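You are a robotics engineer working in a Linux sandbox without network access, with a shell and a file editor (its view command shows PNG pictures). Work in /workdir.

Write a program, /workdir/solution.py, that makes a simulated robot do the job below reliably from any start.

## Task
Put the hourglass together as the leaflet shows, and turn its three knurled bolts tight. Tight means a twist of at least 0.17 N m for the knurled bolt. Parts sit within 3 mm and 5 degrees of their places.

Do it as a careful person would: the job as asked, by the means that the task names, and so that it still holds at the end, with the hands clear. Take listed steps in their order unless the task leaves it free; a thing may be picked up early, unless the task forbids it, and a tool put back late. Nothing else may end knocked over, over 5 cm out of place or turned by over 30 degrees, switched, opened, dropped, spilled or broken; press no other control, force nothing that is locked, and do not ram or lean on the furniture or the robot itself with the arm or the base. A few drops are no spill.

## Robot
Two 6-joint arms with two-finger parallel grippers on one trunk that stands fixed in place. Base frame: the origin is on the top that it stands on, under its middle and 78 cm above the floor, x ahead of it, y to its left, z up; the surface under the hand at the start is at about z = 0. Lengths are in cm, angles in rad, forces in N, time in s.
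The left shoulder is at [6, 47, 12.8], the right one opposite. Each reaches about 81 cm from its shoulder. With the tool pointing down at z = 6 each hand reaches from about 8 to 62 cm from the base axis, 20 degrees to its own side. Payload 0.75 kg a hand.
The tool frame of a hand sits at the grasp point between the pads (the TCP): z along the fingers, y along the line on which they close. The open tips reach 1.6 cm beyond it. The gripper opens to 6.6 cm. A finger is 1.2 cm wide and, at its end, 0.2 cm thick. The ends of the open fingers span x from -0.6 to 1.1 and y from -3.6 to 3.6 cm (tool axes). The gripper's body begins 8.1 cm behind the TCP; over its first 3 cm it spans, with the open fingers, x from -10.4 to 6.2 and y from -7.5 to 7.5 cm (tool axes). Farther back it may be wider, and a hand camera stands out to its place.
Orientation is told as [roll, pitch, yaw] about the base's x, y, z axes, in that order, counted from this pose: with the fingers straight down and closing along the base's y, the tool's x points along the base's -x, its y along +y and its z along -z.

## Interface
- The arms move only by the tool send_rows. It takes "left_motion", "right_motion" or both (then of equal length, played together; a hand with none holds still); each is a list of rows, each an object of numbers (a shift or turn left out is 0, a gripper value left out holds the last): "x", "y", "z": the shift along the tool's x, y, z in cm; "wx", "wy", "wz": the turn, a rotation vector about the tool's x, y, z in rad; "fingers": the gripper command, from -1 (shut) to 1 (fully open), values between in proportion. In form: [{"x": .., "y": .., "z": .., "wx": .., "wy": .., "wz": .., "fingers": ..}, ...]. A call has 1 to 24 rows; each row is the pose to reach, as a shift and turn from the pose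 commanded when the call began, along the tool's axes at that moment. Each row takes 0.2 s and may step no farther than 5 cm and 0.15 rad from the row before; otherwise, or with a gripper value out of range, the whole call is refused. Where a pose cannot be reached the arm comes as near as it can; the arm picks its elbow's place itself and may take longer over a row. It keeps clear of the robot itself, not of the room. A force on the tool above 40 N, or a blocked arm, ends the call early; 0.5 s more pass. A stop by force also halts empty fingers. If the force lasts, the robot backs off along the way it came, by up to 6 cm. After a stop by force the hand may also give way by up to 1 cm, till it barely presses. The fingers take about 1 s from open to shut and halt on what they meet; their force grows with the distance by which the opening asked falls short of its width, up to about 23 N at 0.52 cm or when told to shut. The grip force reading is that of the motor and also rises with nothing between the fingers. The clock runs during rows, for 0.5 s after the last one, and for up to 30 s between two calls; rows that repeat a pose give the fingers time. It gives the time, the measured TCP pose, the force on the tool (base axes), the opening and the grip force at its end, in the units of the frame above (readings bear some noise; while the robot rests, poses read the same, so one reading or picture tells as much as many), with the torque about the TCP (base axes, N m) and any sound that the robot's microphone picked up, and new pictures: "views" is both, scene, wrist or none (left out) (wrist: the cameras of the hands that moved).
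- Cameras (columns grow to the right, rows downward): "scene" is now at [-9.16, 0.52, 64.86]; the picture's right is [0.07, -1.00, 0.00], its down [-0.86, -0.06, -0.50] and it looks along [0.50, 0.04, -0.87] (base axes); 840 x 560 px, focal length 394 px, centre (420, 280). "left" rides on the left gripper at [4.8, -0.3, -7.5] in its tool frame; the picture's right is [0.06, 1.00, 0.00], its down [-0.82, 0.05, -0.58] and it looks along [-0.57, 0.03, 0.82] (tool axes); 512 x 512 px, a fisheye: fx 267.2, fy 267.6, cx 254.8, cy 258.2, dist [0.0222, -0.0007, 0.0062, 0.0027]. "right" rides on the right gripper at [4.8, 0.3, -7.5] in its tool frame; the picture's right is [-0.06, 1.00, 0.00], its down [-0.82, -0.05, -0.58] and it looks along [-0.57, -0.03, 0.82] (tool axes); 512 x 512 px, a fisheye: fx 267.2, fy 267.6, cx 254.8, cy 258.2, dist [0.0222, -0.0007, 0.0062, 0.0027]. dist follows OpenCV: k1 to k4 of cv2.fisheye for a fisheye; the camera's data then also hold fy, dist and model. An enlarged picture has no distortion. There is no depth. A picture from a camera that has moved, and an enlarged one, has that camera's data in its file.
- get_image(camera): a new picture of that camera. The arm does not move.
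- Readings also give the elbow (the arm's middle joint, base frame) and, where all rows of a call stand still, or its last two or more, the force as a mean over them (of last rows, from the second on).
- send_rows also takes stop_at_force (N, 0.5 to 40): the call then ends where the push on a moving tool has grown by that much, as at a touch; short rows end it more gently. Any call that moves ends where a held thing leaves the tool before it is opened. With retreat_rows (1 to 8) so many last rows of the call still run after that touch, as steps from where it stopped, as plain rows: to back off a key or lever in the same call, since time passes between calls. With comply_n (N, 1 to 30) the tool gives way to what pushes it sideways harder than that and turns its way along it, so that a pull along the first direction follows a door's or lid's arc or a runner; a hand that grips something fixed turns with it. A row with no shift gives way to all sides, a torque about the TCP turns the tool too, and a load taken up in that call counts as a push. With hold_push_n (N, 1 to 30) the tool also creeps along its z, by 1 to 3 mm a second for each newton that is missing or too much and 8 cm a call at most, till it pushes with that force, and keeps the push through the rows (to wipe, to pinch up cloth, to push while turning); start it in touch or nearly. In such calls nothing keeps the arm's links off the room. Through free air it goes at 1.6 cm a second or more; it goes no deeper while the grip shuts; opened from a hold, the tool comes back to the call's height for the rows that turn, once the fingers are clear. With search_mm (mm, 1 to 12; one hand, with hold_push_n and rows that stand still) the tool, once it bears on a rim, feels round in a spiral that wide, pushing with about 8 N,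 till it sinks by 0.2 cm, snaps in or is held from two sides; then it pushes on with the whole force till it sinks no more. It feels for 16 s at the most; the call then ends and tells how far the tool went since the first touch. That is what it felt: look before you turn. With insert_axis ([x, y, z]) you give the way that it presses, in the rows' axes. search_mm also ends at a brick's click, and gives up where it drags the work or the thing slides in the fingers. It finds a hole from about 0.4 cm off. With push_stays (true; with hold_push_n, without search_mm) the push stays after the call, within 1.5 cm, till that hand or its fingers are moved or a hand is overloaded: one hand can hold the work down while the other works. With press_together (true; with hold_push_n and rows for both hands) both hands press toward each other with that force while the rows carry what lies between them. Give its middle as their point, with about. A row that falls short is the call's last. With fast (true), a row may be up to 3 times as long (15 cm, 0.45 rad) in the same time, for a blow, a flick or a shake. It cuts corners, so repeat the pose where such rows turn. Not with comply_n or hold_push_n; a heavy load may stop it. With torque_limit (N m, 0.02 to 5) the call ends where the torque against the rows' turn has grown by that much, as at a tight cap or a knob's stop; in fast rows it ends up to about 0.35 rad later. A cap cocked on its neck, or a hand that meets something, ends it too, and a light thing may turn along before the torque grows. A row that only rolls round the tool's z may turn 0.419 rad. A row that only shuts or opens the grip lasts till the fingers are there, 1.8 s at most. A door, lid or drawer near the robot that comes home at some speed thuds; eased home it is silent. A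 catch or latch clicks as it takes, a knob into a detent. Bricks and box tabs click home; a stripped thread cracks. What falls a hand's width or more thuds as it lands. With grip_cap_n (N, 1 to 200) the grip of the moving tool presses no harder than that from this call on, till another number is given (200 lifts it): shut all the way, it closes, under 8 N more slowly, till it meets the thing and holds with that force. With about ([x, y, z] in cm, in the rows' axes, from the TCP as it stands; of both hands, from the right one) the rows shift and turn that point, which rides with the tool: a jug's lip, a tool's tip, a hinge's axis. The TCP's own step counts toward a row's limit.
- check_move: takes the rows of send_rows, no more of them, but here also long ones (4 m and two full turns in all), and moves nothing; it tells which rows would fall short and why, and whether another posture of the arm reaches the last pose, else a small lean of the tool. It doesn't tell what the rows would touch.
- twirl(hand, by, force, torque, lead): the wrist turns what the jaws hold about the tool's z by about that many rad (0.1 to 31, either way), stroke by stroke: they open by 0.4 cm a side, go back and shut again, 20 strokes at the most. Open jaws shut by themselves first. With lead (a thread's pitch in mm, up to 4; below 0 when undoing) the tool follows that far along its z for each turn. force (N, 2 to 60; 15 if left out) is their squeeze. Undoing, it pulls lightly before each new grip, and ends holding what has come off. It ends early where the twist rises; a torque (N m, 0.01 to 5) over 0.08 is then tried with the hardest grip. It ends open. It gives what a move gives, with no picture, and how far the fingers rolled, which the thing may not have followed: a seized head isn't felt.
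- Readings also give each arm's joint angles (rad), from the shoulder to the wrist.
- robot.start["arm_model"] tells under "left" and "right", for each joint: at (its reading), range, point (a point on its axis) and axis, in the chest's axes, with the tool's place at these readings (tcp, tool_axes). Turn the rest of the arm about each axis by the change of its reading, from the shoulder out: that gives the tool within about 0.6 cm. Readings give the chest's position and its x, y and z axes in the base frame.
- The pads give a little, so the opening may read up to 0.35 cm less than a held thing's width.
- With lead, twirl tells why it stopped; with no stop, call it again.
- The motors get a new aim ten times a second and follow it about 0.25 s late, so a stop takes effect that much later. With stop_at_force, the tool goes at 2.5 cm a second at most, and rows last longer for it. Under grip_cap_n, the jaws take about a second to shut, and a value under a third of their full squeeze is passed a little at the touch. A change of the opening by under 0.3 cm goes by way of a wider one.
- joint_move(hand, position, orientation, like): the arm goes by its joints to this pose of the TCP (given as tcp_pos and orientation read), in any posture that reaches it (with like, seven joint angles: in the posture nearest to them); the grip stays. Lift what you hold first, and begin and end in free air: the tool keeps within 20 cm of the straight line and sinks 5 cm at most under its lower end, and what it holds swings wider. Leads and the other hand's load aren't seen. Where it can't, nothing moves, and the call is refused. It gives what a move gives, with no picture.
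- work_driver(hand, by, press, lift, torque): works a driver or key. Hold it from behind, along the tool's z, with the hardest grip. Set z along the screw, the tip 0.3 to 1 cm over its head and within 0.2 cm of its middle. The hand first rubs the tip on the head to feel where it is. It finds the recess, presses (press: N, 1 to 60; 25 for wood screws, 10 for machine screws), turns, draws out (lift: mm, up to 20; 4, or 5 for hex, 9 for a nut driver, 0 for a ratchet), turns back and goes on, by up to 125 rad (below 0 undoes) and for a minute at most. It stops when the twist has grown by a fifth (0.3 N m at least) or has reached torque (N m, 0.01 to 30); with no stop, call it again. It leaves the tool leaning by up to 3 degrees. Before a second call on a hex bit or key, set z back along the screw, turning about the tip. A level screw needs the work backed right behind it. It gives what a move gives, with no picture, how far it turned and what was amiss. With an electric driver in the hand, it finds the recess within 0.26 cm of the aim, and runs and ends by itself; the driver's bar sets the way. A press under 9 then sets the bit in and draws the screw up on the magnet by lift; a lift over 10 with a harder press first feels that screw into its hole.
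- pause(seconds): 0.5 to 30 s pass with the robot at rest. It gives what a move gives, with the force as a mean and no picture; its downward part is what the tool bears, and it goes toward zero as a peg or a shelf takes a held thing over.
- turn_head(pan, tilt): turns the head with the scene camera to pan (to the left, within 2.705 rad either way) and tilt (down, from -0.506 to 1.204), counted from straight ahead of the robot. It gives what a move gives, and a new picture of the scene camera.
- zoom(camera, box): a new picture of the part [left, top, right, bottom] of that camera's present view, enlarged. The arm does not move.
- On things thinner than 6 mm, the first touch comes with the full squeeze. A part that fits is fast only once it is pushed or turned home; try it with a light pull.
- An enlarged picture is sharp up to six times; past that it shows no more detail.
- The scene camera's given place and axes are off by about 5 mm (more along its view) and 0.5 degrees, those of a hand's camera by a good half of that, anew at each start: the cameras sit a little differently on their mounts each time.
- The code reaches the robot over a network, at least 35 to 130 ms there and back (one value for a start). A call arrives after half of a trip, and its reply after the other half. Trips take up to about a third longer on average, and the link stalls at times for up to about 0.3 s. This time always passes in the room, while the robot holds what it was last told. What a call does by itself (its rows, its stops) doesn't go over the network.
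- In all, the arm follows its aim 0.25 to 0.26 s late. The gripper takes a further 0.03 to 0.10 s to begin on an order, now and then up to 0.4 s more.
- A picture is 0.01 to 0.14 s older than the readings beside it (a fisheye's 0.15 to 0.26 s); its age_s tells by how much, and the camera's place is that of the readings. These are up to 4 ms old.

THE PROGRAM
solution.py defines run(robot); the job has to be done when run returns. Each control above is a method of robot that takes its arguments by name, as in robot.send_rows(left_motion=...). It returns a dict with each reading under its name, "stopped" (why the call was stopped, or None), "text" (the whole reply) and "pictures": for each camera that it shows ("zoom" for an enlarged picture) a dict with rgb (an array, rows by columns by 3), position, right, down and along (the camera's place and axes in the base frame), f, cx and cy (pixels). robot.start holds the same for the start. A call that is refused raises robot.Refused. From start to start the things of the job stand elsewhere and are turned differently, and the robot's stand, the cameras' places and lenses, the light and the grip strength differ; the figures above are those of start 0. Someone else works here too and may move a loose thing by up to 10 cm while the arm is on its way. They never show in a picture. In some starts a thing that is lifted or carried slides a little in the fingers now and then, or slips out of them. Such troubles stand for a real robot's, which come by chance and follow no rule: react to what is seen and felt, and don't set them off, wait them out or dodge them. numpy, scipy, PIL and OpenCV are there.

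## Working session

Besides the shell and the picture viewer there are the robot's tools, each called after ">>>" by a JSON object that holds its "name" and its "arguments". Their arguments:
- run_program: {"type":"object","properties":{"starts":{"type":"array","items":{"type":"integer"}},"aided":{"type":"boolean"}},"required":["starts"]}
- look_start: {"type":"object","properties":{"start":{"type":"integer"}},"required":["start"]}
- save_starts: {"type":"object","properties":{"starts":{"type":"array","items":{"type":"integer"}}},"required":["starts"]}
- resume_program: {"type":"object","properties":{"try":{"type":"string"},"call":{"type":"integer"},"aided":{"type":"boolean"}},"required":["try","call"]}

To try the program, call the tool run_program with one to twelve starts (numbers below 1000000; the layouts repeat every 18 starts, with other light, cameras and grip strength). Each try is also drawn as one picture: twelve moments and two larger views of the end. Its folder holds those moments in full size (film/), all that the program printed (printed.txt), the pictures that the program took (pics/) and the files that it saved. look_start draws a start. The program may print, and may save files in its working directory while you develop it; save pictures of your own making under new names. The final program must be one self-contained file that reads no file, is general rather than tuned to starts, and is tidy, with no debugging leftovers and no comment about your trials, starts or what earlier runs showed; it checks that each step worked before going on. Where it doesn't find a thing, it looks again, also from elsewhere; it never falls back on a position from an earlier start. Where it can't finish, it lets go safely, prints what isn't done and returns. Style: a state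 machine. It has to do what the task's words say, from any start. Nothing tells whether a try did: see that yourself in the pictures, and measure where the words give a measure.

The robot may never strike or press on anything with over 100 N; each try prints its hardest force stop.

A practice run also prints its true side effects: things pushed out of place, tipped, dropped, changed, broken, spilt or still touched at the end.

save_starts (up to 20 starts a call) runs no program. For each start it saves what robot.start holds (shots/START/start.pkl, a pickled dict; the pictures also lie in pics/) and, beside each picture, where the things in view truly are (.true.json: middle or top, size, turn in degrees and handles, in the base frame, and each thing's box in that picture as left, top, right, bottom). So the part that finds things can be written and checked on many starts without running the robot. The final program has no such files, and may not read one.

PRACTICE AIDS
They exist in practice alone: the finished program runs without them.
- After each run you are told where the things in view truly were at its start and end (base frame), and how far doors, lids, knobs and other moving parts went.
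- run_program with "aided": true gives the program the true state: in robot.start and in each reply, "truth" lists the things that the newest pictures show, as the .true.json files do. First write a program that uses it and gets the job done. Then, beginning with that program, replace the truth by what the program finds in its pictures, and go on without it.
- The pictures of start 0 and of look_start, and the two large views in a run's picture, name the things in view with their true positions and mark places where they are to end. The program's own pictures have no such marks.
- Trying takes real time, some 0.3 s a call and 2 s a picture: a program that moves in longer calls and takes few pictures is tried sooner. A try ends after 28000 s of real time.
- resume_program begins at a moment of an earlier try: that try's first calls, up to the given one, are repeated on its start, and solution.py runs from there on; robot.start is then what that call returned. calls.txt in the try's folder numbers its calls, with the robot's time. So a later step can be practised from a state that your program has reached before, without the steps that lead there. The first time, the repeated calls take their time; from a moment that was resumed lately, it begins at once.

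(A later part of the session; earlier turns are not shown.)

>>> {"name": "run_program", "arguments": {"starts": [112,113,114,115,116,117,118,119,120,121,122,123], "aided": false}}

```text
start 112: the program ran to its end; ended at 1391 s after 891 calls; force stops 0; side effects: none; picture: runs/032_start112/film.png
truly, at the start (base frame, cm): hourglass base middle [28.0, -2.4, 1.3], turned -93.0 degrees; dark cork ring middle [7.4, 13.1, 0.9], turned 78.0 degrees; dark cork ring middle [25.6, 32.8, 0.9], turned -46.0 degrees; sand glass middle [41.2, 35.2, 5.6], turned 1.0 degrees; walnut pillar middle [29.3, 23.1, 8.2], turned -128.0 degrees; walnut pillar middle [34.0, 19.5, 8.2], turned -128.0 degrees; walnut pillar middle [38.8, 15.8, 8.2], turned -128.0 degrees; three-armed top plate middle [43.3, -12.1, 0.6], turned 100.0 degrees; knurled bolt middle [15.1, -19.1, 8.5], turned -80.0 degrees; knurled bolt middle [21.0, -18.0, 8.5], turned -80.0 degrees; knurled bolt middle [26.9, -17.0, 8.5], turned -80.0 degrees; bolt block middle [20.9, -18.0, 2.0], turned -80.0 degrees; peg board middle [31.6, 16.3, 2.0], turned -128.0 degrees; leaflet middle [66.7, 1.4, 13.3], turned -92.0 degrees; rolled green yoga mat middle [52.5, -33.8, 6.1], its own corners [[83.0, -30.7, 5.6], [22.0, -30.7, 5.5], [22.0, -45.2, 6.1], [83.0, -45.2, 6.2]], 11% lying open
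truly, at the end (base frame, cm): hourglass base middle [26.9, -2.5, 1.3], turned -112.0 degrees; dark cork ring middle [27.0, -2.4, 2.6], turned 85.0 degrees; dark cork ring middle [27.0, -2.4, 13.3], turned 4.0 degrees; sand glass middle [27.0, -2.4, 8.0], turned -67.0 degrees; walnut pillar middle [31.2, -4.1, 8.4], turned 143.0 degrees; walnut pillar middle [23.3, -5.3, 8.4], turned -95.0 degrees; walnut pillar middle [26.3, 2.1, 8.4], turned -149.0 degrees; three-armed top plate middle [26.0, -3.1, 14.8], turned 128.0 degrees; knurled bolt middle [26.3, 2.1, 9.1], turned -62.0 degrees; knurled bolt middle [23.3, -5.3, 9.1], turned -78.0 degrees; knurled bolt middle [31.2, -4.2, 9.1], turned -60.0 degrees; bolt block middle [20.9, -18.2, 2.0], turned -78.0 degrees; rolled green yoga mat middle [52.5, -33.8, 6.1], its own corners [[83.0, -30.7, 5.6], [22.0, -30.7, 5.5], [22.0, -45.2, 6.1], [83.0, -45.2, 6.2]], 11% lying open; peg board middle [31.6, 16.3, 2.0], turned -127.0 degrees; flaxseed eye pillow middle [27.6, -57.5, 1.2]; cork yoga block middle [47.0, -60.0, 3.8], turned -2.0 degrees
done; the bolts took 0.34, 0.32, 0.33 N m

start 113: the program ran to its end; ended at 1363 s after 900 calls; force stops 0; side effects: none; picture: runs/032_start113/film.png
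truly, at the start (base frame, cm): hourglass base middle [26.5, -2.8, 1.3], turned -93.0 degrees; dark cork ring middle [11.4, 33.3, 0.9], turned -153.0 degrees; dark cork ring middle [34.7, 35.3, 0.9], turned 159.0 degrees; sand glass middle [27.0, 12.8, 6.1], turned -78.0 degrees; walnut pillar middle [23.9, 19.8, 8.2], turned -78.0 degrees; walnut pillar middle [29.7, 21.1, 8.2], turned -78.0 degrees; walnut pillar middle [35.6, 22.4, 8.2], turned -78.0 degrees; three-armed top plate middle [46.4, -17.3, 0.6], turned 44.0 degrees; knurled bolt middle [15.3, -19.0, 8.5], turned -79.0 degrees; knurled bolt middle [21.2, -17.9, 8.5], turned -79.0 degrees; knurled bolt middle [27.1, -16.8, 8.5], turned -79.0 degrees; bolt block middle [21.0, -17.8, 2.0], turned -79.0 degrees; peg board middle [30.6, 17.2, 2.0], turned -78.0 degrees; rolled green yoga mat middle [52.5, -33.8, 6.1], its own corners [[83.0, -30.7, 5.6], [22.0, -30.7, 5.5], [22.0, -45.2, 6.1], [83.0, -45.2, 6.2]], 11% lying open; leaflet middle [67.7, -2.4, 13.3], turned -95.0 degrees
truly, at the end (base frame, cm): hourglass base middle [26.7, -2.2, 1.3], turned -104.0 degrees; dark cork ring middle [26.7, -2.3, 13.3], turned 73.0 degrees; dark cork ring middle [26.7, -2.2, 2.6], turned 172.0 degrees; sand glass middle [26.7, -2.3, 8.0], turned -92.0 degrees; walnut pillar middle [31.1, -3.3, 8.4], turned -153.0 degrees; walnut pillar middle [25.5, 2.2, 8.4], turned -108.0 degrees; walnut pillar middle [23.5, -5.5, 8.4], turned -47.0 degrees; three-armed top plate middle [25.9, -3.0, 14.8], turned 136.0 degrees; knurled bolt middle [31.2, -3.3, 9.1], turned -76.0 degrees; knurled bolt middle [25.5, 2.2, 9.1], turned -53.0 degrees; knurled bolt middle [23.5, -5.5, 9.1], turned -55.0 degrees; bolt block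 middle [21.0, -18.0, 2.0], turned -79.0 degrees; peg board middle [30.6, 17.3, 2.0], turned -77.0 degrees; rolled green yoga mat middle [52.5, -33.8, 6.1], its own corners [[83.0, -30.7, 5.6], [22.0, -30.7, 5.5], [22.0, -45.2, 6.1], [83.0, -45.2, 6.2]], 11% lying open; flaxseed eye pillow middle [27.6, -57.5, 1.2]; cork yoga block middle [47.0, -60.0, 3.8], turned -2.0 degrees
done; the bolts took 0.27, 0.30, 0.29 N m

start 114: the program ran to its end; ended at 1317 s after 825 calls; force stops 0; side effects: none; picture: runs/032_start114/film.png
truly, at the start (base frame, cm): hourglass base middle [24.2, -5.7, 1.3], turned -177.0 degrees; dark cork ring middle [35.5, 29.2, 0.9], turned 46.0 degrees; dark cork ring middle [21.5, 15.3, 0.9], turned 116.0 degrees; sand glass middle [14.0, 25.6, 5.6], turned -44.0 degrees; walnut pillar middle [31.6, 15.0, 8.2], turned -82.0 degrees; walnut pillar middle [37.5, 15.8, 8.2], turned -82.0 degrees; walnut pillar middle [43.5, 16.7, 8.2], turned -82.0 degrees; three-armed top plate middle [44.6, -8.2, 0.6], turned -84.0 degrees; knurled bolt middle [26.3, -26.3, 8.5], turned -78.0 degrees; knurled bolt middle [32.1, -25.1, 8.5], turned -78.0 degrees; knurled bolt middle [38.0, -23.9, 8.5], turned -78.0 degrees; bolt block middle [32.0, -25.0, 2.0], turned -78.0 degrees; peg board middle [38.1, 11.9, 2.0], turned -82.0 degrees; rolled green yoga mat middle [52.5, -38.8, 6.1], its own corners [[83.0, -35.7, 5.6], [22.0, -35.7, 5.5], [22.0, -50.2, 6.1], [83.0, -50.2, 6.2]], 11% lying open; leaflet middle [68.7, -4.5, 13.3], turned -82.0 degrees
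truly, at the end (base frame, cm): hourglass base middle [22.6, -6.0, 1.3], turned 162.0 degrees; dark cork ring middle [22.6, -6.0, 13.3], turned 30.0 degrees; dark cork ring middle [22.6, -6.0, 2.6], turned 100.0 degrees; sand glass middle [22.6, -5.9, 8.0], turned -16.0 degrees; walnut pillar middle [27.1, -5.0, 8.4], turned -173.0 degrees; walnut pillar middle [19.6, -2.6, 8.4], turned -86.0 degrees; walnut pillar middle [21.2, -10.4, 8.4], turned -157.0 degrees; three-armed top plate middle [23.8, -5.8, 14.8], turned -78.0 degrees; knurled bolt middle [27.1, -5.1, 9.1], turned -53.0 degrees; knurled bolt middle [19.6, -2.6, 9.1], turned -41.0 degrees; knurled bolt middle [21.2, -10.4, 9.1], turned -53.0 degrees; bolt block middle [32.0, -25.1, 2.0], turned -79.0 degrees; rolled green yoga mat middle [52.5, -38.8, 6.1], its own corners [[83.0, -35.7, 5.6], [22.0, -35.7, 5.5], [22.0, -50.2, 6.1], [83.0, -50.2, 6.2]], 11% lying open; peg board middle [38.0, 11.9, 2.0], turned -82.0 degrees; flaxseed eye pillow middle [27.6, -62.5, 1.2]; hand towel middle [54.1, 47.0, 0.3], its own corners [[29.7, 61.5, 0.4], [29.5, 33.8, 0.4], [77.7, 33.1, 0.4], [77.9, 60.7, 0.3]], 100% lying open
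done; the bolts took 0.29, 0.35, 0.28 N m

start 115: the program ran to its end; ended at 1292 s after 808 calls; force stops 0; side effects: none; picture: runs/032_start115/film.png
truly, at the start (base frame, cm): hourglass base middle [22.0, -3.5, 1.3], turned 167.0 degrees; dark cork ring middle [36.9, 25.7, 0.9], turned -141.0 degrees; dark cork ring middle [49.6, 21.0, 0.9], turned 1.0 degrees; sand glass middle [20.4, 36.2, 5.6], turned -110.0 degrees; walnut pillar middle [17.2, 16.6, 8.2], turned -87.0 degrees; walnut pillar middle [23.1, 16.8, 8.2], turned -87.0 degrees; walnut pillar middle [29.1, 17.1, 8.2], turned -87.0 degrees; three-armed top plate middle [41.1, -1.9, 0.6], turned -32.0 degrees; knurled bolt middle [17.8, -21.1, 8.5], turned -78.0 degrees; knurled bolt middle [23.7, -19.8, 8.5], turned -78.0 degrees; knurled bolt middle [29.5, -18.6, 8.5], turned -78.0 degrees; peg board middle [23.3, 12.8, 2.0], turned -87.0 degrees; bolt block middle [23.5, -19.8, 2.0], turned -78.0 degrees; leaflet middle [67.7, 3.4, 13.3], turned -99.0 degrees; rolled green yoga mat middle [52.5, -33.8, 6.1], its own corners [[83.0, -30.7, 5.6], [22.0, -30.7, 5.5], [22.0, -45.2, 6.1], [83.0, -45.2, 6.2]], 11% lying open
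truly, at the end (base frame, cm): hourglass base middle [21.0, -3.2, 1.3], turned 155.0 degrees; dark cork ring middle [21.1, -3.3, 13.3], turned 180.0 degrees; dark cork ring middle [21.1, -3.3, 2.6], turned -54.0 degrees; sand glass middle [21.1, -3.3, 8.0], turned -58.0 degrees; walnut pillar middle [25.6, -2.8, 8.4], turned -172.0 degrees; walnut pillar middle [18.4, 0.5, 8.4], turned -97.0 degrees; walnut pillar middle [19.2, -7.4, 8.4], turned -142.0 degrees; three-armed top plate middle [22.2, -3.1, 14.8], turned -85.0 degrees; knurled bolt middle [18.4, 0.5, 9.1], turned -51.0 degrees; knurled bolt middle [19.1, -7.4, 9.1], turned -50.0 degrees; knurled bolt middle [25.6, -2.8, 9.1], turned -26.0 degrees; bolt block middle [23.5, -19.8, 2.0], turned -78.0 degrees; rolled green yoga mat middle [52.5, -33.8, 6.1], its own corners [[83.0, -30.7, 5.6], [22.0, -30.7, 5.5], [22.0, -45.2, 6.1], [83.0, -45.2, 6.2]], 11% lying open; flaxseed eye pillow middle [27.6, -57.5, 1.2]; peg board middle [23.3, 12.9, 2.0], turned -87.0 degrees; cork yoga block middle [47.0, -60.0, 3.8], turned -2.0 degrees
done; the bolts took 0.27, 0.34, 0.35 N m

start 116: the program ran to its end; ended at 1231 s after 815 calls; force stops 0; side effects: none; picture: runs/032_start116/film.png
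truly, at the start (base frame, cm): hourglass base middle [28.6, -1.1, 1.3], turned -87.0 degrees; dark cork ring middle [15.6, 20.4, 0.9], turned -53.0 degrees; dark cork ring middle [30.3, 29.4, 0.9], turned 88.0 degrees; sand glass middle [16.4, -2.7, 5.6], turned -83.0 degrees; walnut pillar middle [25.4, 20.7, 8.2], turned -95.0 degrees; walnut pillar middle [31.4, 20.2, 8.2], turned -95.0 degrees; walnut pillar middle [37.4, 19.7, 8.2], turned -95.0 degrees; three-armed top plate middle [48.4, 0.5, 0.6], turned -16.0 degrees; knurled bolt middle [19.6, -17.0, 8.5], turned -78.0 degrees; knurled bolt middle [25.5, -15.7, 8.5], turned -78.0 degrees; knurled bolt middle [31.4, -14.5, 8.5], turned -78.0 degrees; bolt block middle [25.4, -15.6, 2.0], turned -78.0 degrees; peg board middle [31.1, 16.2, 2.0], turned -95.0 degrees; rolled green yoga mat middle [52.5, -33.8, 6.1], its own corners [[83.0, -30.7, 5.6], [22.0, -30.7, 5.5], [22.0, -45.2, 6.1], [83.0, -45.2, 6.2]], 11% lying open; leaflet middle [68.5, 1.2, 13.3], turned -91.0 degrees; hand towel middle [54.1, 52.0, 0.3], its own corners [[29.7, 66.5, 0.4], [29.5, 38.8, 0.4], [77.7, 38.1, 0.4], [77.9, 65.7, 0.3]], 100% lying open
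truly, at the end (base frame, cm): hourglass base middle [28.7, -1.2, 1.3], turned -87.0 degrees; dark cork ring middle [28.7, -1.3, 2.6], turned -48.0 degrees; dark cork ring middle [28.8, -1.2, 13.3], turned 166.0 degrees; sand glass middle [28.7, -1.2, 8.0], turned -96.0 degrees; walnut pillar middle [33.3, -1.0, 8.4], turned 168.0 degrees; walnut pillar middle [26.2, 2.7, 8.4], turned -105.0 degrees; walnut pillar middle [26.6, -5.3, 8.4], turned -45.0 degrees; three-armed top plate middle [28.1, -0.2, 14.8], turned 32.0 degrees; knurled bolt middle [33.3, -1.0, 9.1], turned -48.0 degrees; knurled bolt middle [26.2, 2.6, 9.1], turned -30.0 degrees; knurled bolt middle [26.6, -5.3, 9.1], turned -53.0 degrees; bolt block middle [25.4, -15.7, 2.0], turned -78.0 degrees; rolled green yoga mat middle [52.5, -33.8, 6.1], its own corners [[83.0, -30.7, 5.6], [22.0, -30.7, 5.5], [22.0, -45.2, 6.1], [83.0, -45.2, 6.2]], 11% lying open; peg board middle [31.0, 16.3, 2.0], turned -95.0 degrees; flaxseed eye pillow middle [27.6, -57.5, 1.2]; cork yoga block middle [47.0, -60.0, 3.8], turned -2.0 degrees
done; the bolts took 0.30, 0.29, 0.27 N m

start 117: the program ran to its end; ended at 1355 s after 863 calls; force stops 0; side effects: none; picture: runs/032_start117/film.png
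truly, at the start (base frame, cm): hourglass base middle [27.8, -6.1, 1.3], turned -73.0 degrees; dark cork ring middle [46.7, 2.4, 0.9], turned 106.0 degrees; dark cork ring middle [45.7, 25.0, 0.9], turned 44.0 degrees; sand glass middle [14.3, 3.3, 5.6], turned 92.0 degrees; walnut pillar middle [25.7, 14.3, 8.2], turned -83.0 degrees; walnut pillar middle [31.7, 15.0, 8.2], turned -83.0 degrees; walnut pillar middle [37.6, 15.8, 8.2], turned -83.0 degrees; three-armed top plate middle [45.4, -17.9, 0.6], turned -6.0 degrees; knurled bolt middle [22.2, -19.3, 8.5], turned -102.0 degrees; knurled bolt middle [28.0, -20.5, 8.5], turned -102.0 degrees; knurled bolt middle [33.9, -21.7, 8.5], turned -102.0 degrees; peg board middle [32.2, 11.0, 2.0], turned -83.0 degrees; bolt block middle [27.9, -20.4, 2.0], turned -102.0 degrees; rolled green yoga mat middle [52.5, -38.8, 6.1], its own corners [[83.0, -35.7, 5.6], [22.0, -35.7, 5.5], [22.0, -50.2, 6.1], [83.0, -50.2, 6.2]], 11% lying open; leaflet middle [66.2, -2.0, 13.3], turned -95.0 degrees
truly, at the end (base frame, cm): hourglass base middle [26.9, -6.2, 1.3], turned -82.0 degrees; dark cork ring middle [26.9, -6.2, 2.6], turned 100.0 degrees; dark cork ring middle [26.9, -6.2, 13.3], turned 66.0 degrees; sand glass middle [26.9, -6.2, 8.0], turned 55.0 degrees; walnut pillar middle [31.4, -5.6, 8.4], turned -161.0 degrees; walnut pillar middle [24.0, -2.6, 8.4], turned -109.0 degrees; walnut pillar middle [25.1, -10.5, 8.4], turned -152.0 degrees; three-armed top plate middle [28.0, -6.0, 14.8], turned -82.0 degrees; knurled bolt middle [31.4, -5.6, 9.1], turned -101.0 degrees; knurled bolt middle [24.1, -2.6, 9.1], turned -67.0 degrees; knurled bolt middle [25.1, -10.5, 9.1], turned -84.0 degrees; bolt block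 middle [28.0, -20.4, 2.0], turned -102.0 degrees; rolled green yoga mat middle [52.5, -38.8, 6.1], its own corners [[83.0, -35.7, 5.6], [22.0, -35.7, 5.5], [22.0, -50.2, 6.1], [83.0, -50.2, 6.2]], 11% lying open; flaxseed eye pillow middle [27.6, -62.5, 1.2]; peg board middle [32.2, 11.1, 2.0], turned -83.0 degrees; hand towel middle [54.1, 47.0, 0.3], its own corners [[29.7, 61.5, 0.4], [29.5, 33.8, 0.4], [77.7, 33.1, 0.4], [77.9, 60.7, 0.3]], 100% lying open
setback at the lower ring: the cork ring is not where it was
done; the bolts took 0.33, 0.29, 0.29 N m

start 118: the program ran to its end; ended at 1371 s after 900 calls; force stops 0; side effects: none; picture: runs/032_start118/film.png
truly, at the start (base frame, cm): hourglass base middle [24.1, -2.9, 1.3], turned 174.0 degrees; dark cork ring middle [38.9, 25.2, 0.9], turned -149.0 degrees; dark cork ring middle [45.2, 14.2, 0.9], turned 1.0 degrees; sand glass middle [16.4, 34.1, 5.6], turned -100.0 degrees; walnut pillar middle [16.9, 20.5, 8.2], turned -87.0 degrees; walnut pillar middle [22.9, 20.7, 8.2], turned -87.0 degrees; walnut pillar middle [28.9, 21.0, 8.2], turned -87.0 degrees; three-armed top plate middle [44.0, 2.6, 0.6], turned -146.0 degrees; knurled bolt middle [25.9, -15.6, 8.5], turned -95.0 degrees; knurled bolt middle [31.9, -16.0, 8.5], turned -95.0 degrees; knurled bolt middle [37.8, -16.5, 8.5], turned -95.0 degrees; bolt block middle [31.7, -15.9, 2.0], turned -95.0 degrees; peg board middle [23.1, 16.8, 2.0], turned -87.0 degrees; rolled green yoga mat middle [52.5, -33.8, 6.1], its own corners [[83.0, -30.7, 5.6], [22.0, -30.7, 5.5], [22.0, -45.2, 6.1], [83.0, -45.2, 6.2]], 11% lying open; leaflet middle [67.8, 6.7, 13.3], turned -104.0 degrees
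truly, at the end (base frame, cm): hourglass base middle [21.7, -2.5, 1.3], turned 155.0 degrees; dark cork ring middle [21.7, -2.6, 13.3], turned -157.0 degrees; dark cork ring middle [21.7, -2.5, 2.6], turned -38.0 degrees; sand glass middle [21.7, -2.5, 8.0], turned -34.0 degrees; walnut pillar middle [26.3, -2.1, 8.4], turned -170.0 degrees; walnut pillar middle [19.1, 1.3, 8.4], turned -81.0 degrees; walnut pillar middle [19.8, -6.6, 8.4], turned -157.0 degrees; three-armed top plate middle [21.3, -3.5, 14.8], turned 155.0 degrees; knurled bolt middle [26.3, -2.0, 9.1], turned -86.0 degrees; knurled bolt middle [19.1, 1.3, 9.1], turned -64.0 degrees; knurled bolt middle [19.8, -6.6, 9.1], turned -63.0 degrees; bolt block middle [31.7, -16.0, 2.0], turned -95.0 degrees; peg board middle [22.9, 16.8, 2.0], turned -87.0 degrees; rolled green yoga mat middle [52.5, -33.8, 6.1], its own corners [[83.0, -30.7, 5.6], [22.0, -30.7, 5.5], [22.0, -45.2, 6.1], [83.0, -45.2, 6.2]], 11% lying open; flaxseed eye pillow middle [27.6, -57.5, 1.2]; cork yoga block middle [47.0, -60.0, 3.8], turned -2.0 degrees
done; the bolts took 0.29, 0.34, 0.32 N m

start 119: the program ran to its end; ended at 1232 s after 800 calls; force stops 0; side effects: none; picture: runs/032_start119/film.png
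truly, at the start (base frame, cm): hourglass base middle [22.6, -2.9, 1.3], turned -80.0 degrees; dark cork ring middle [12.6, 21.0, 0.9], turned 53.0 degrees; dark cork ring middle [33.4, 29.4, 0.9], turned 163.0 degrees; sand glass middle [7.5, 9.8, 5.6], turned -81.0 degrees; walnut pillar middle [31.1, 17.5, 8.2], turned -84.0 degrees; walnut pillar middle [37.1, 18.1, 8.2], turned -84.0 degrees; walnut pillar middle [43.1, 18.7, 8.2], turned -84.0 degrees; three-armed top plate middle [44.4, -2.6, 0.6], turned -75.0 degrees; knurled bolt middle [26.6, -16.3, 8.5], turned -103.0 degrees; knurled bolt middle [32.5, -17.6, 8.5], turned -103.0 degrees; knurled bolt middle [38.3, -19.0, 8.5], turned -103.0 degrees; peg board middle [37.5, 14.2, 2.0], turned -84.0 degrees; bolt block middle [32.4, -17.5, 2.0], turned -103.0 degrees; leaflet middle [63.8, 9.3, 13.3], turned -85.0 degrees; rolled green yoga mat middle [52.5, -33.8, 6.1], its own corners [[83.0, -30.7, 5.6], [22.0, -30.7, 5.5], [22.0, -45.2, 6.1], [83.0, -45.2, 6.2]], 11% lying open
truly, at the end (base frame, cm): hourglass base middle [20.8, -2.4, 1.3], turned -94.0 degrees; dark cork ring middle [20.9, -2.4, 13.3], turned -37.0 degrees; dark cork ring middle [20.9, -2.4, 2.6], turned 101.0 degrees; sand glass middle [20.9, -2.4, 8.0], turned -85.0 degrees; walnut pillar middle [25.4, -2.7, 8.4], turned 151.0 degrees; walnut pillar middle [18.8, 1.8, 8.4], turned -120.0 degrees; walnut pillar middle [18.3, -6.1, 8.4], turned -89.0 degrees; three-armed top plate middle [22.0, -2.4, 14.8], turned -94.0 degrees; knurled bolt middle [25.4, -2.7, 9.1], turned -78.0 degrees; knurled bolt middle [18.8, 1.8, 9.1], turned -66.0 degrees; knurled bolt middle [18.2, -6.2, 9.1], turned -68.0 degrees; bolt block middle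 [32.3, -17.6, 2.0], turned -103.0 degrees; rolled green yoga mat middle [52.5, -33.8, 6.1], its own corners [[83.0, -30.7, 5.6], [22.0, -30.7, 5.5], [22.0, -45.2, 6.1], [83.0, -45.2, 6.2]], 11% lying open; flaxseed eye pillow middle [27.6, -57.5, 1.2]; peg board middle [37.5, 14.2, 2.0], turned -84.0 degrees; cork yoga block middle [47.0, -60.0, 3.8], turned -2.0 degrees
done; the bolts took 0.35, 0.32, 0.30 N m

start 120: the program ran to its end; ended at 1248 s after 857 calls; force stops 0; side effects: none; picture: runs/032_start120/film.png
truly, at the start (base frame, cm): hourglass base middle [30.0, -2.0, 1.3], turned -90.0 degrees; dark cork ring middle [35.1, 33.8, 0.9], turned -5.0 degrees; dark cork ring middle [25.9, 13.3, 0.9], turned -99.0 degrees; sand glass middle [17.1, 2.6, 5.6], turned -53.0 degrees; walnut pillar middle [34.6, 18.5, 8.2], turned -91.0 degrees; walnut pillar middle [40.6, 18.4, 8.2], turned -91.0 degrees; walnut pillar middle [46.6, 18.4, 8.2], turned -91.0 degrees; three-armed top plate middle [45.7, -2.0, 0.6], turned -37.0 degrees; knurled bolt middle [15.2, -20.8, 8.5], turned -65.0 degrees; knurled bolt middle [20.6, -18.2, 8.5], turned -65.0 degrees; knurled bolt middle [26.0, -15.6, 8.5], turned -65.0 degrees; peg board middle [40.5, 14.4, 2.0], turned -91.0 degrees; bolt block middle [20.4, -18.2, 2.0], turned -65.0 degrees; leaflet middle [67.0, 4.3, 13.3], turned -97.0 degrees; rolled green yoga mat middle [52.5, -33.8, 6.1], its own corners [[83.0, -30.7, 5.6], [22.0, -30.7, 5.5], [22.0, -45.2, 6.1], [83.0, -45.2, 6.2]], 11% lying open
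truly, at the end (base frame, cm): hourglass base middle [30.0, -2.0, 1.3], turned -92.0 degrees; dark cork ring middle [30.1, -2.0, 13.3], turned 7.0 degrees; dark cork ring middle [30.0, -2.0, 2.6], turned -117.0 degrees; sand glass middle [30.1, -2.0, 8.0], turned -70.0 degrees; walnut pillar middle [34.6, -2.1, 8.4], turned -166.0 degrees; walnut pillar middle [27.8, 2.1, 8.4], turned -108.0 degrees; walnut pillar middle [27.6, -5.9, 8.4], turned -64.0 degrees; three-armed top plate middle [31.2, -2.0, 14.8], turned -91.0 degrees; knurled bolt middle [27.6, -5.9, 9.1], turned -60.0 degrees; knurled bolt middle [27.8, 2.1, 9.1], turned -25.0 degrees; knurled bolt middle [34.6, -2.1, 9.1], turned -24.0 degrees; bolt block middle [20.4, -18.2, 2.0], turned -65.0 degrees; rolled green yoga mat middle [52.5, -33.8, 6.1], its own corners [[83.0, -30.7, 5.6], [22.0, -30.7, 5.5], [22.0, -45.2, 6.1], [83.0, -45.2, 6.2]], 11% lying open; flaxseed eye pillow middle [27.6, -57.5, 1.2]; peg board middle [40.3, 14.6, 2.0], turned -90.0 degrees; cork yoga block middle [47.0, -60.0, 3.8], turned -2.0 degrees
done; the bolts took 0.32, 0.32, 0.31 N m

start 121: the program ran to its end; ended at 1286 s after 836 calls; force stops 0; side effects: none; picture: runs/032_start121/film.png
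truly, at the start (base frame, cm): hourglass base middle [29.1, -7.1, 1.3], turned -70.0 degrees; dark cork ring middle [12.7, -14.6, 0.9], turned -177.0 degrees; dark cork ring middle [15.6, 7.8, 0.9], turned -171.0 degrees; sand glass middle [32.3, 24.1, 5.6], turned -128.0 degrees; walnut pillar middle [25.3, 13.8, 8.2], turned -81.0 degrees; walnut pillar middle [31.3, 14.7, 8.2], turned -81.0 degrees; walnut pillar middle [37.2, 15.7, 8.2], turned -81.0 degrees; three-armed top plate middle [46.2, -10.3, 0.6], turned -83.0 degrees; knurled bolt middle [20.3, -22.9, 8.5], turned -78.0 degrees; knurled bolt middle [26.2, -21.6, 8.5], turned -78.0 degrees; knurled bolt middle [32.0, -20.4, 8.5], turned -78.0 degrees; bolt block middle [26.0, -21.6, 2.0], turned -78.0 degrees; peg board middle [31.9, 10.8, 2.0], turned -81.0 degrees; rolled green yoga mat middle [52.5, -38.8, 6.1], its own corners [[83.0, -35.7, 5.6], [22.0, -35.7, 5.5], [22.0, -50.2, 6.1], [83.0, -50.2, 6.2]], 11% lying open; leaflet middle [66.6, 1.8, 13.3], turned -100.0 degrees
truly, at the end (base frame, cm): hourglass base middle [29.0, -7.1, 1.3], turned -71.0 degrees; dark cork ring middle [29.0, -7.1, 2.6], turned 173.0 degrees; dark cork ring middle [29.0, -7.0, 13.3], turned 171.0 degrees; sand glass middle [29.0, -7.1, 8.0], turned -153.0 degrees; walnut pillar middle [33.3, -5.5, 8.4], turned -149.0 degrees; walnut pillar middle [25.5, -4.1, 8.4], turned -76.0 degrees; walnut pillar middle [28.2, -11.6, 8.4], turned -63.0 degrees; three-armed top plate middle [30.1, -6.7, 14.8], turned -70.0 degrees; knurled bolt middle [25.5, -4.1, 9.1], turned -49.0 degrees; knurled bolt middle [28.1, -11.6, 9.1], turned -44.0 degrees; knurled bolt middle [33.3, -5.6, 9.1], turned -28.0 degrees; bolt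 block middle [26.0, -21.6, 2.0], turned -78.0 degrees; rolled green yoga mat middle [52.5, -38.8, 6.1], its own corners [[83.0, -35.7, 5.6], [22.0, -35.7, 5.5], [22.0, -50.2, 6.1], [83.0, -50.2, 6.2]], 11% lying open; flaxseed eye pillow middle [27.6, -62.5, 1.2]; peg board middle [31.8, 10.8, 2.0], turned -81.0 degrees; hand towel middle [54.1, 47.0, 0.3], its own corners [[29.7, 61.5, 0.4], [29.5, 33.8, 0.4], [77.7, 33.1, 0.4], [77.9, 60.7, 0.3]], 100% lying open
done; the bolts took 0.33, 0.32, 0.26 N m

start 122: the program ran to its end; ended at 1301 s after 835 calls; force stops 0; side effects: none; picture: runs/032_start122/film.png
truly, at the start (base frame, cm): hourglass base middle [24.9, -2.0, 1.3], turned -176.0 degrees; dark cork ring middle [21.5, 30.4, 0.9], turned 84.0 degrees; dark cork ring middle [50.0, 16.2, 0.9], turned -135.0 degrees; sand glass middle [12.1, 9.6, 5.6], turned -50.0 degrees; walnut pillar middle [24.6, 17.6, 8.2], turned -88.0 degrees; walnut pillar middle [30.6, 17.8, 8.2], turned -88.0 degrees; walnut pillar middle [36.6, 18.1, 8.2], turned -88.0 degrees; three-armed top plate middle [46.9, -13.4, 0.6], turned -11.0 degrees; knurled bolt middle [23.9, -15.7, 8.5], turned -121.0 degrees; knurled bolt middle [29.0, -18.8, 8.5], turned -121.0 degrees; knurled bolt middle [34.2, -21.9, 8.5], turned -121.0 degrees; peg board middle [30.7, 13.8, 2.0], turned -88.0 degrees; bolt block middle [29.0, -18.6, 2.0], turned -121.0 degrees; leaflet middle [66.8, 1.0, 13.3], turned -85.0 degrees; rolled green yoga mat middle [52.5, -33.8, 6.1], its own corners [[83.0, -30.7, 5.6], [22.0, -30.7, 5.5], [22.0, -45.2, 6.1], [83.0, -45.2, 6.2]], 11% lying open
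truly, at the end (base frame, cm): hourglass base middle [24.2, -1.8, 1.3], turned 171.0 degrees; dark cork ring middle [24.1, -1.9, 13.3], turned 151.0 degrees; dark cork ring middle [24.2, -1.8, 2.6], turned -160.0 degrees; sand glass middle [24.2, -1.8, 8.0], turned -59.0 degrees; walnut pillar middle [28.5, -0.1, 8.4], turned -171.0 degrees; walnut pillar middle [20.6, 1.1, 8.4], turned -98.0 degrees; walnut pillar middle [23.4, -6.4, 8.4], turned -142.0 degrees; three-armed top plate middle [23.3, -1.0, 14.8], turned 50.0 degrees; knurled bolt middle [28.5, -0.2, 9.1], turned -102.0 degrees; knurled bolt middle [20.6, 1.1, 9.1], turned -75.0 degrees; knurled bolt middle [23.4, -6.3, 9.1], turned -93.0 degrees; bolt block middle [28.9, -18.7, 2.0], turned -122.0 degrees; rolled green yoga mat middle [52.5, -33.8, 6.1], its own corners [[83.0, -30.7, 5.6], [22.0, -30.7, 5.5], [22.0, -45.2, 6.1], [83.0, -45.2, 6.2]], 11% lying open; flaxseed eye pillow middle [27.6, -57.5, 1.2]; peg board middle [30.7, 13.9, 2.0], turned -88.0 degrees; cork yoga block middle [47.0, -60.0, 3.8], turned -2.0 degrees
done; the bolts took 0.33, 0.28, 0.30 N m

start 123: the program ran to its end; ended at 1244 s after 826 calls; force stops 0; side effects: none; picture: runs/032_start123/film.png
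truly, at the start (base frame, cm): hourglass base middle [25.9, 2.7, 1.3], turned -95.0 degrees; dark cork ring middle [49.1, 14.4, 0.9], turned -112.0 degrees; dark cork ring middle [19.5, 35.9, 0.9], turned -139.0 degrees; sand glass middle [6.3, 32.4, 5.6], turned -22.0 degrees; walnut pillar middle [26.9, 27.7, 8.2], turned -93.0 degrees; walnut pillar middle [32.9, 27.5, 8.2], turned -93.0 degrees; walnut pillar middle [38.9, 27.2, 8.2], turned -93.0 degrees; three-armed top plate middle [45.4, -6.2, 0.6], turned 166.0 degrees; knurled bolt middle [21.0, -14.1, 8.5], turned -88.0 degrees; knurled bolt middle [27.0, -13.9, 8.5], turned -88.0 degrees; knurled bolt middle [33.0, -13.7, 8.5], turned -88.0 degrees; peg board middle [32.7, 23.5, 2.0], turned -93.0 degrees; flaxseed eye pillow middle [27.6, -52.5, 1.2]; cork yoga block middle [47.0, -55.0, 3.8], turned -2.0 degrees; rolled green yoga mat middle [52.5, -28.8, 6.1], its own corners [[83.0, -25.7, 5.6], [22.0, -25.7, 5.5], [22.0, -40.2, 6.1], [83.0, -40.2, 6.2]], 11% lying open; hand towel middle [54.1, 57.0, 0.3], its own corners [[29.7, 71.5, 0.4], [29.5, 43.8, 0.4], [77.7, 43.1, 0.4], [77.8, 70.8, 0.3]], 100% lying open
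truly, at the end (base frame, cm): hourglass base middle [26.6, 3.6, 1.3], turned -98.0 degrees; dark cork ring middle [26.7, 3.6, 2.6], turned -149.0 degrees; dark cork ring middle [26.7, 3.6, 13.3], turned 47.0 degrees; sand glass middle [26.7, 3.6, 8.0], turned -136.0 degrees; walnut pillar middle [24.9, 7.9, 8.4], turned -116.0 degrees; walnut pillar middle [31.2, 3.0, 8.4], turned 123.0 degrees; walnut pillar middle [23.8, 0.0, 8.4], turned -26.0 degrees; three-armed top plate middle [26.0, 2.7, 14.8], turned 142.0 degrees; knurled bolt middle [31.2, 3.0, 9.1], turned -54.0 degrees; knurled bolt middle [24.9, 7.9, 9.1], turned -54.0 degrees; knurled bolt middle [23.8, 0.0, 9.1], turned -38.0 degrees; peg board middle [32.7, 23.5, 2.0], turned -92.0 degrees; flaxseed eye pillow middle [27.6, -52.5, 1.2]; rolled green yoga mat middle [52.5, -28.8, 6.1], its own corners [[83.0, -25.7, 5.6], [22.0, -25.7, 5.5], [22.0, -40.2, 6.1], [83.0, -40.2, 6.2]], 11% lying open; bolt block middle [26.8, -13.8, 2.0], turned -88.0 degrees; cork yoga block middle [47.0, -55.0, 3.8], turned -2.0 degrees
done; the bolts took 0.33, 0.27, 0.27 N m
```

```bash
cd /workdir && cmp solution.py dev/solution_032_final.py && echo SAME && wc -l solution.py && python3 -m py_compile solution.py && echo COMPILES && ls runs | tail -14 && ls runs/032_start117
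```

```text
SAME
2239 solution.py
COMPILES
029_start111
031_start100
032_start112
032_start113
032_start114
032_start115
032_start116
032_start117
032_start118
032_start119
032_start120
032_start121
032_start122
032_start123
calls.txt
film
film.png
pics
printed.txt
solution.py
```

View /workdir/runs/032_start117/film.png

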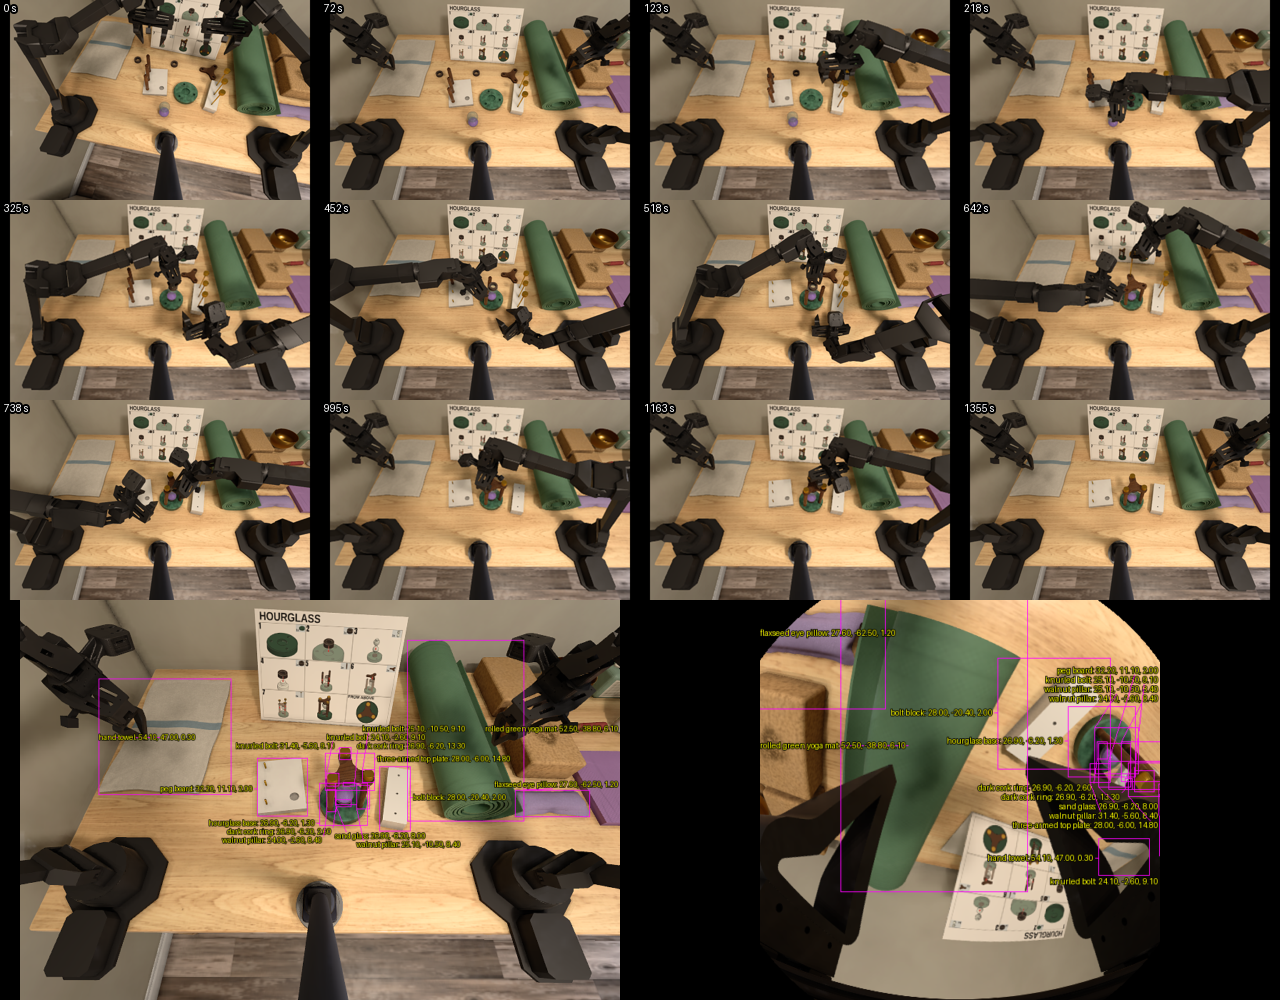

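```bash
cd /workdir && for d in runs/032_start1*; do echo "== $d $(cmp -s $d/solution.py solution.py && echo same-file || echo DIFFERENT)"; cat $d/printed.txt | cut -c1-200 | tail -14; done
```

```text
== runs/032_start112 same-file
done; the bolts took 0.34, 0.32, 0.33 N m
== runs/032_start113 same-file
done; the bolts took 0.27, 0.30, 0.29 N m
== runs/032_start114 same-file
done; the bolts took 0.29, 0.35, 0.28 N m
== runs/032_start115 same-file
done; the bolts took 0.27, 0.34, 0.35 N m
== runs/032_start116 same-file
done; the bolts took 0.30, 0.29, 0.27 N m
== runs/032_start117 same-file
setback at the lower ring: the cork ring is not where it was
done; the bolts took 0.33, 0.29, 0.29 N m
== runs/032_start118 same-file
done; the bolts took 0.29, 0.34, 0.32 N m
== runs/032_start119 same-file
done; the bolts took 0.35, 0.32, 0.30 N m
== runs/032_start120 same-file
done; the bolts took 0.32, 0.32, 0.31 N m
== runs/032_start121 same-file
done; the bolts took 0.33, 0.32, 0.26 N m
== runs/032_start122 same-file
done; the bolts took 0.33, 0.28, 0.30 N m
== runs/032_start123 same-file
done; the bolts took 0.33, 0.27, 0.27 N m
```

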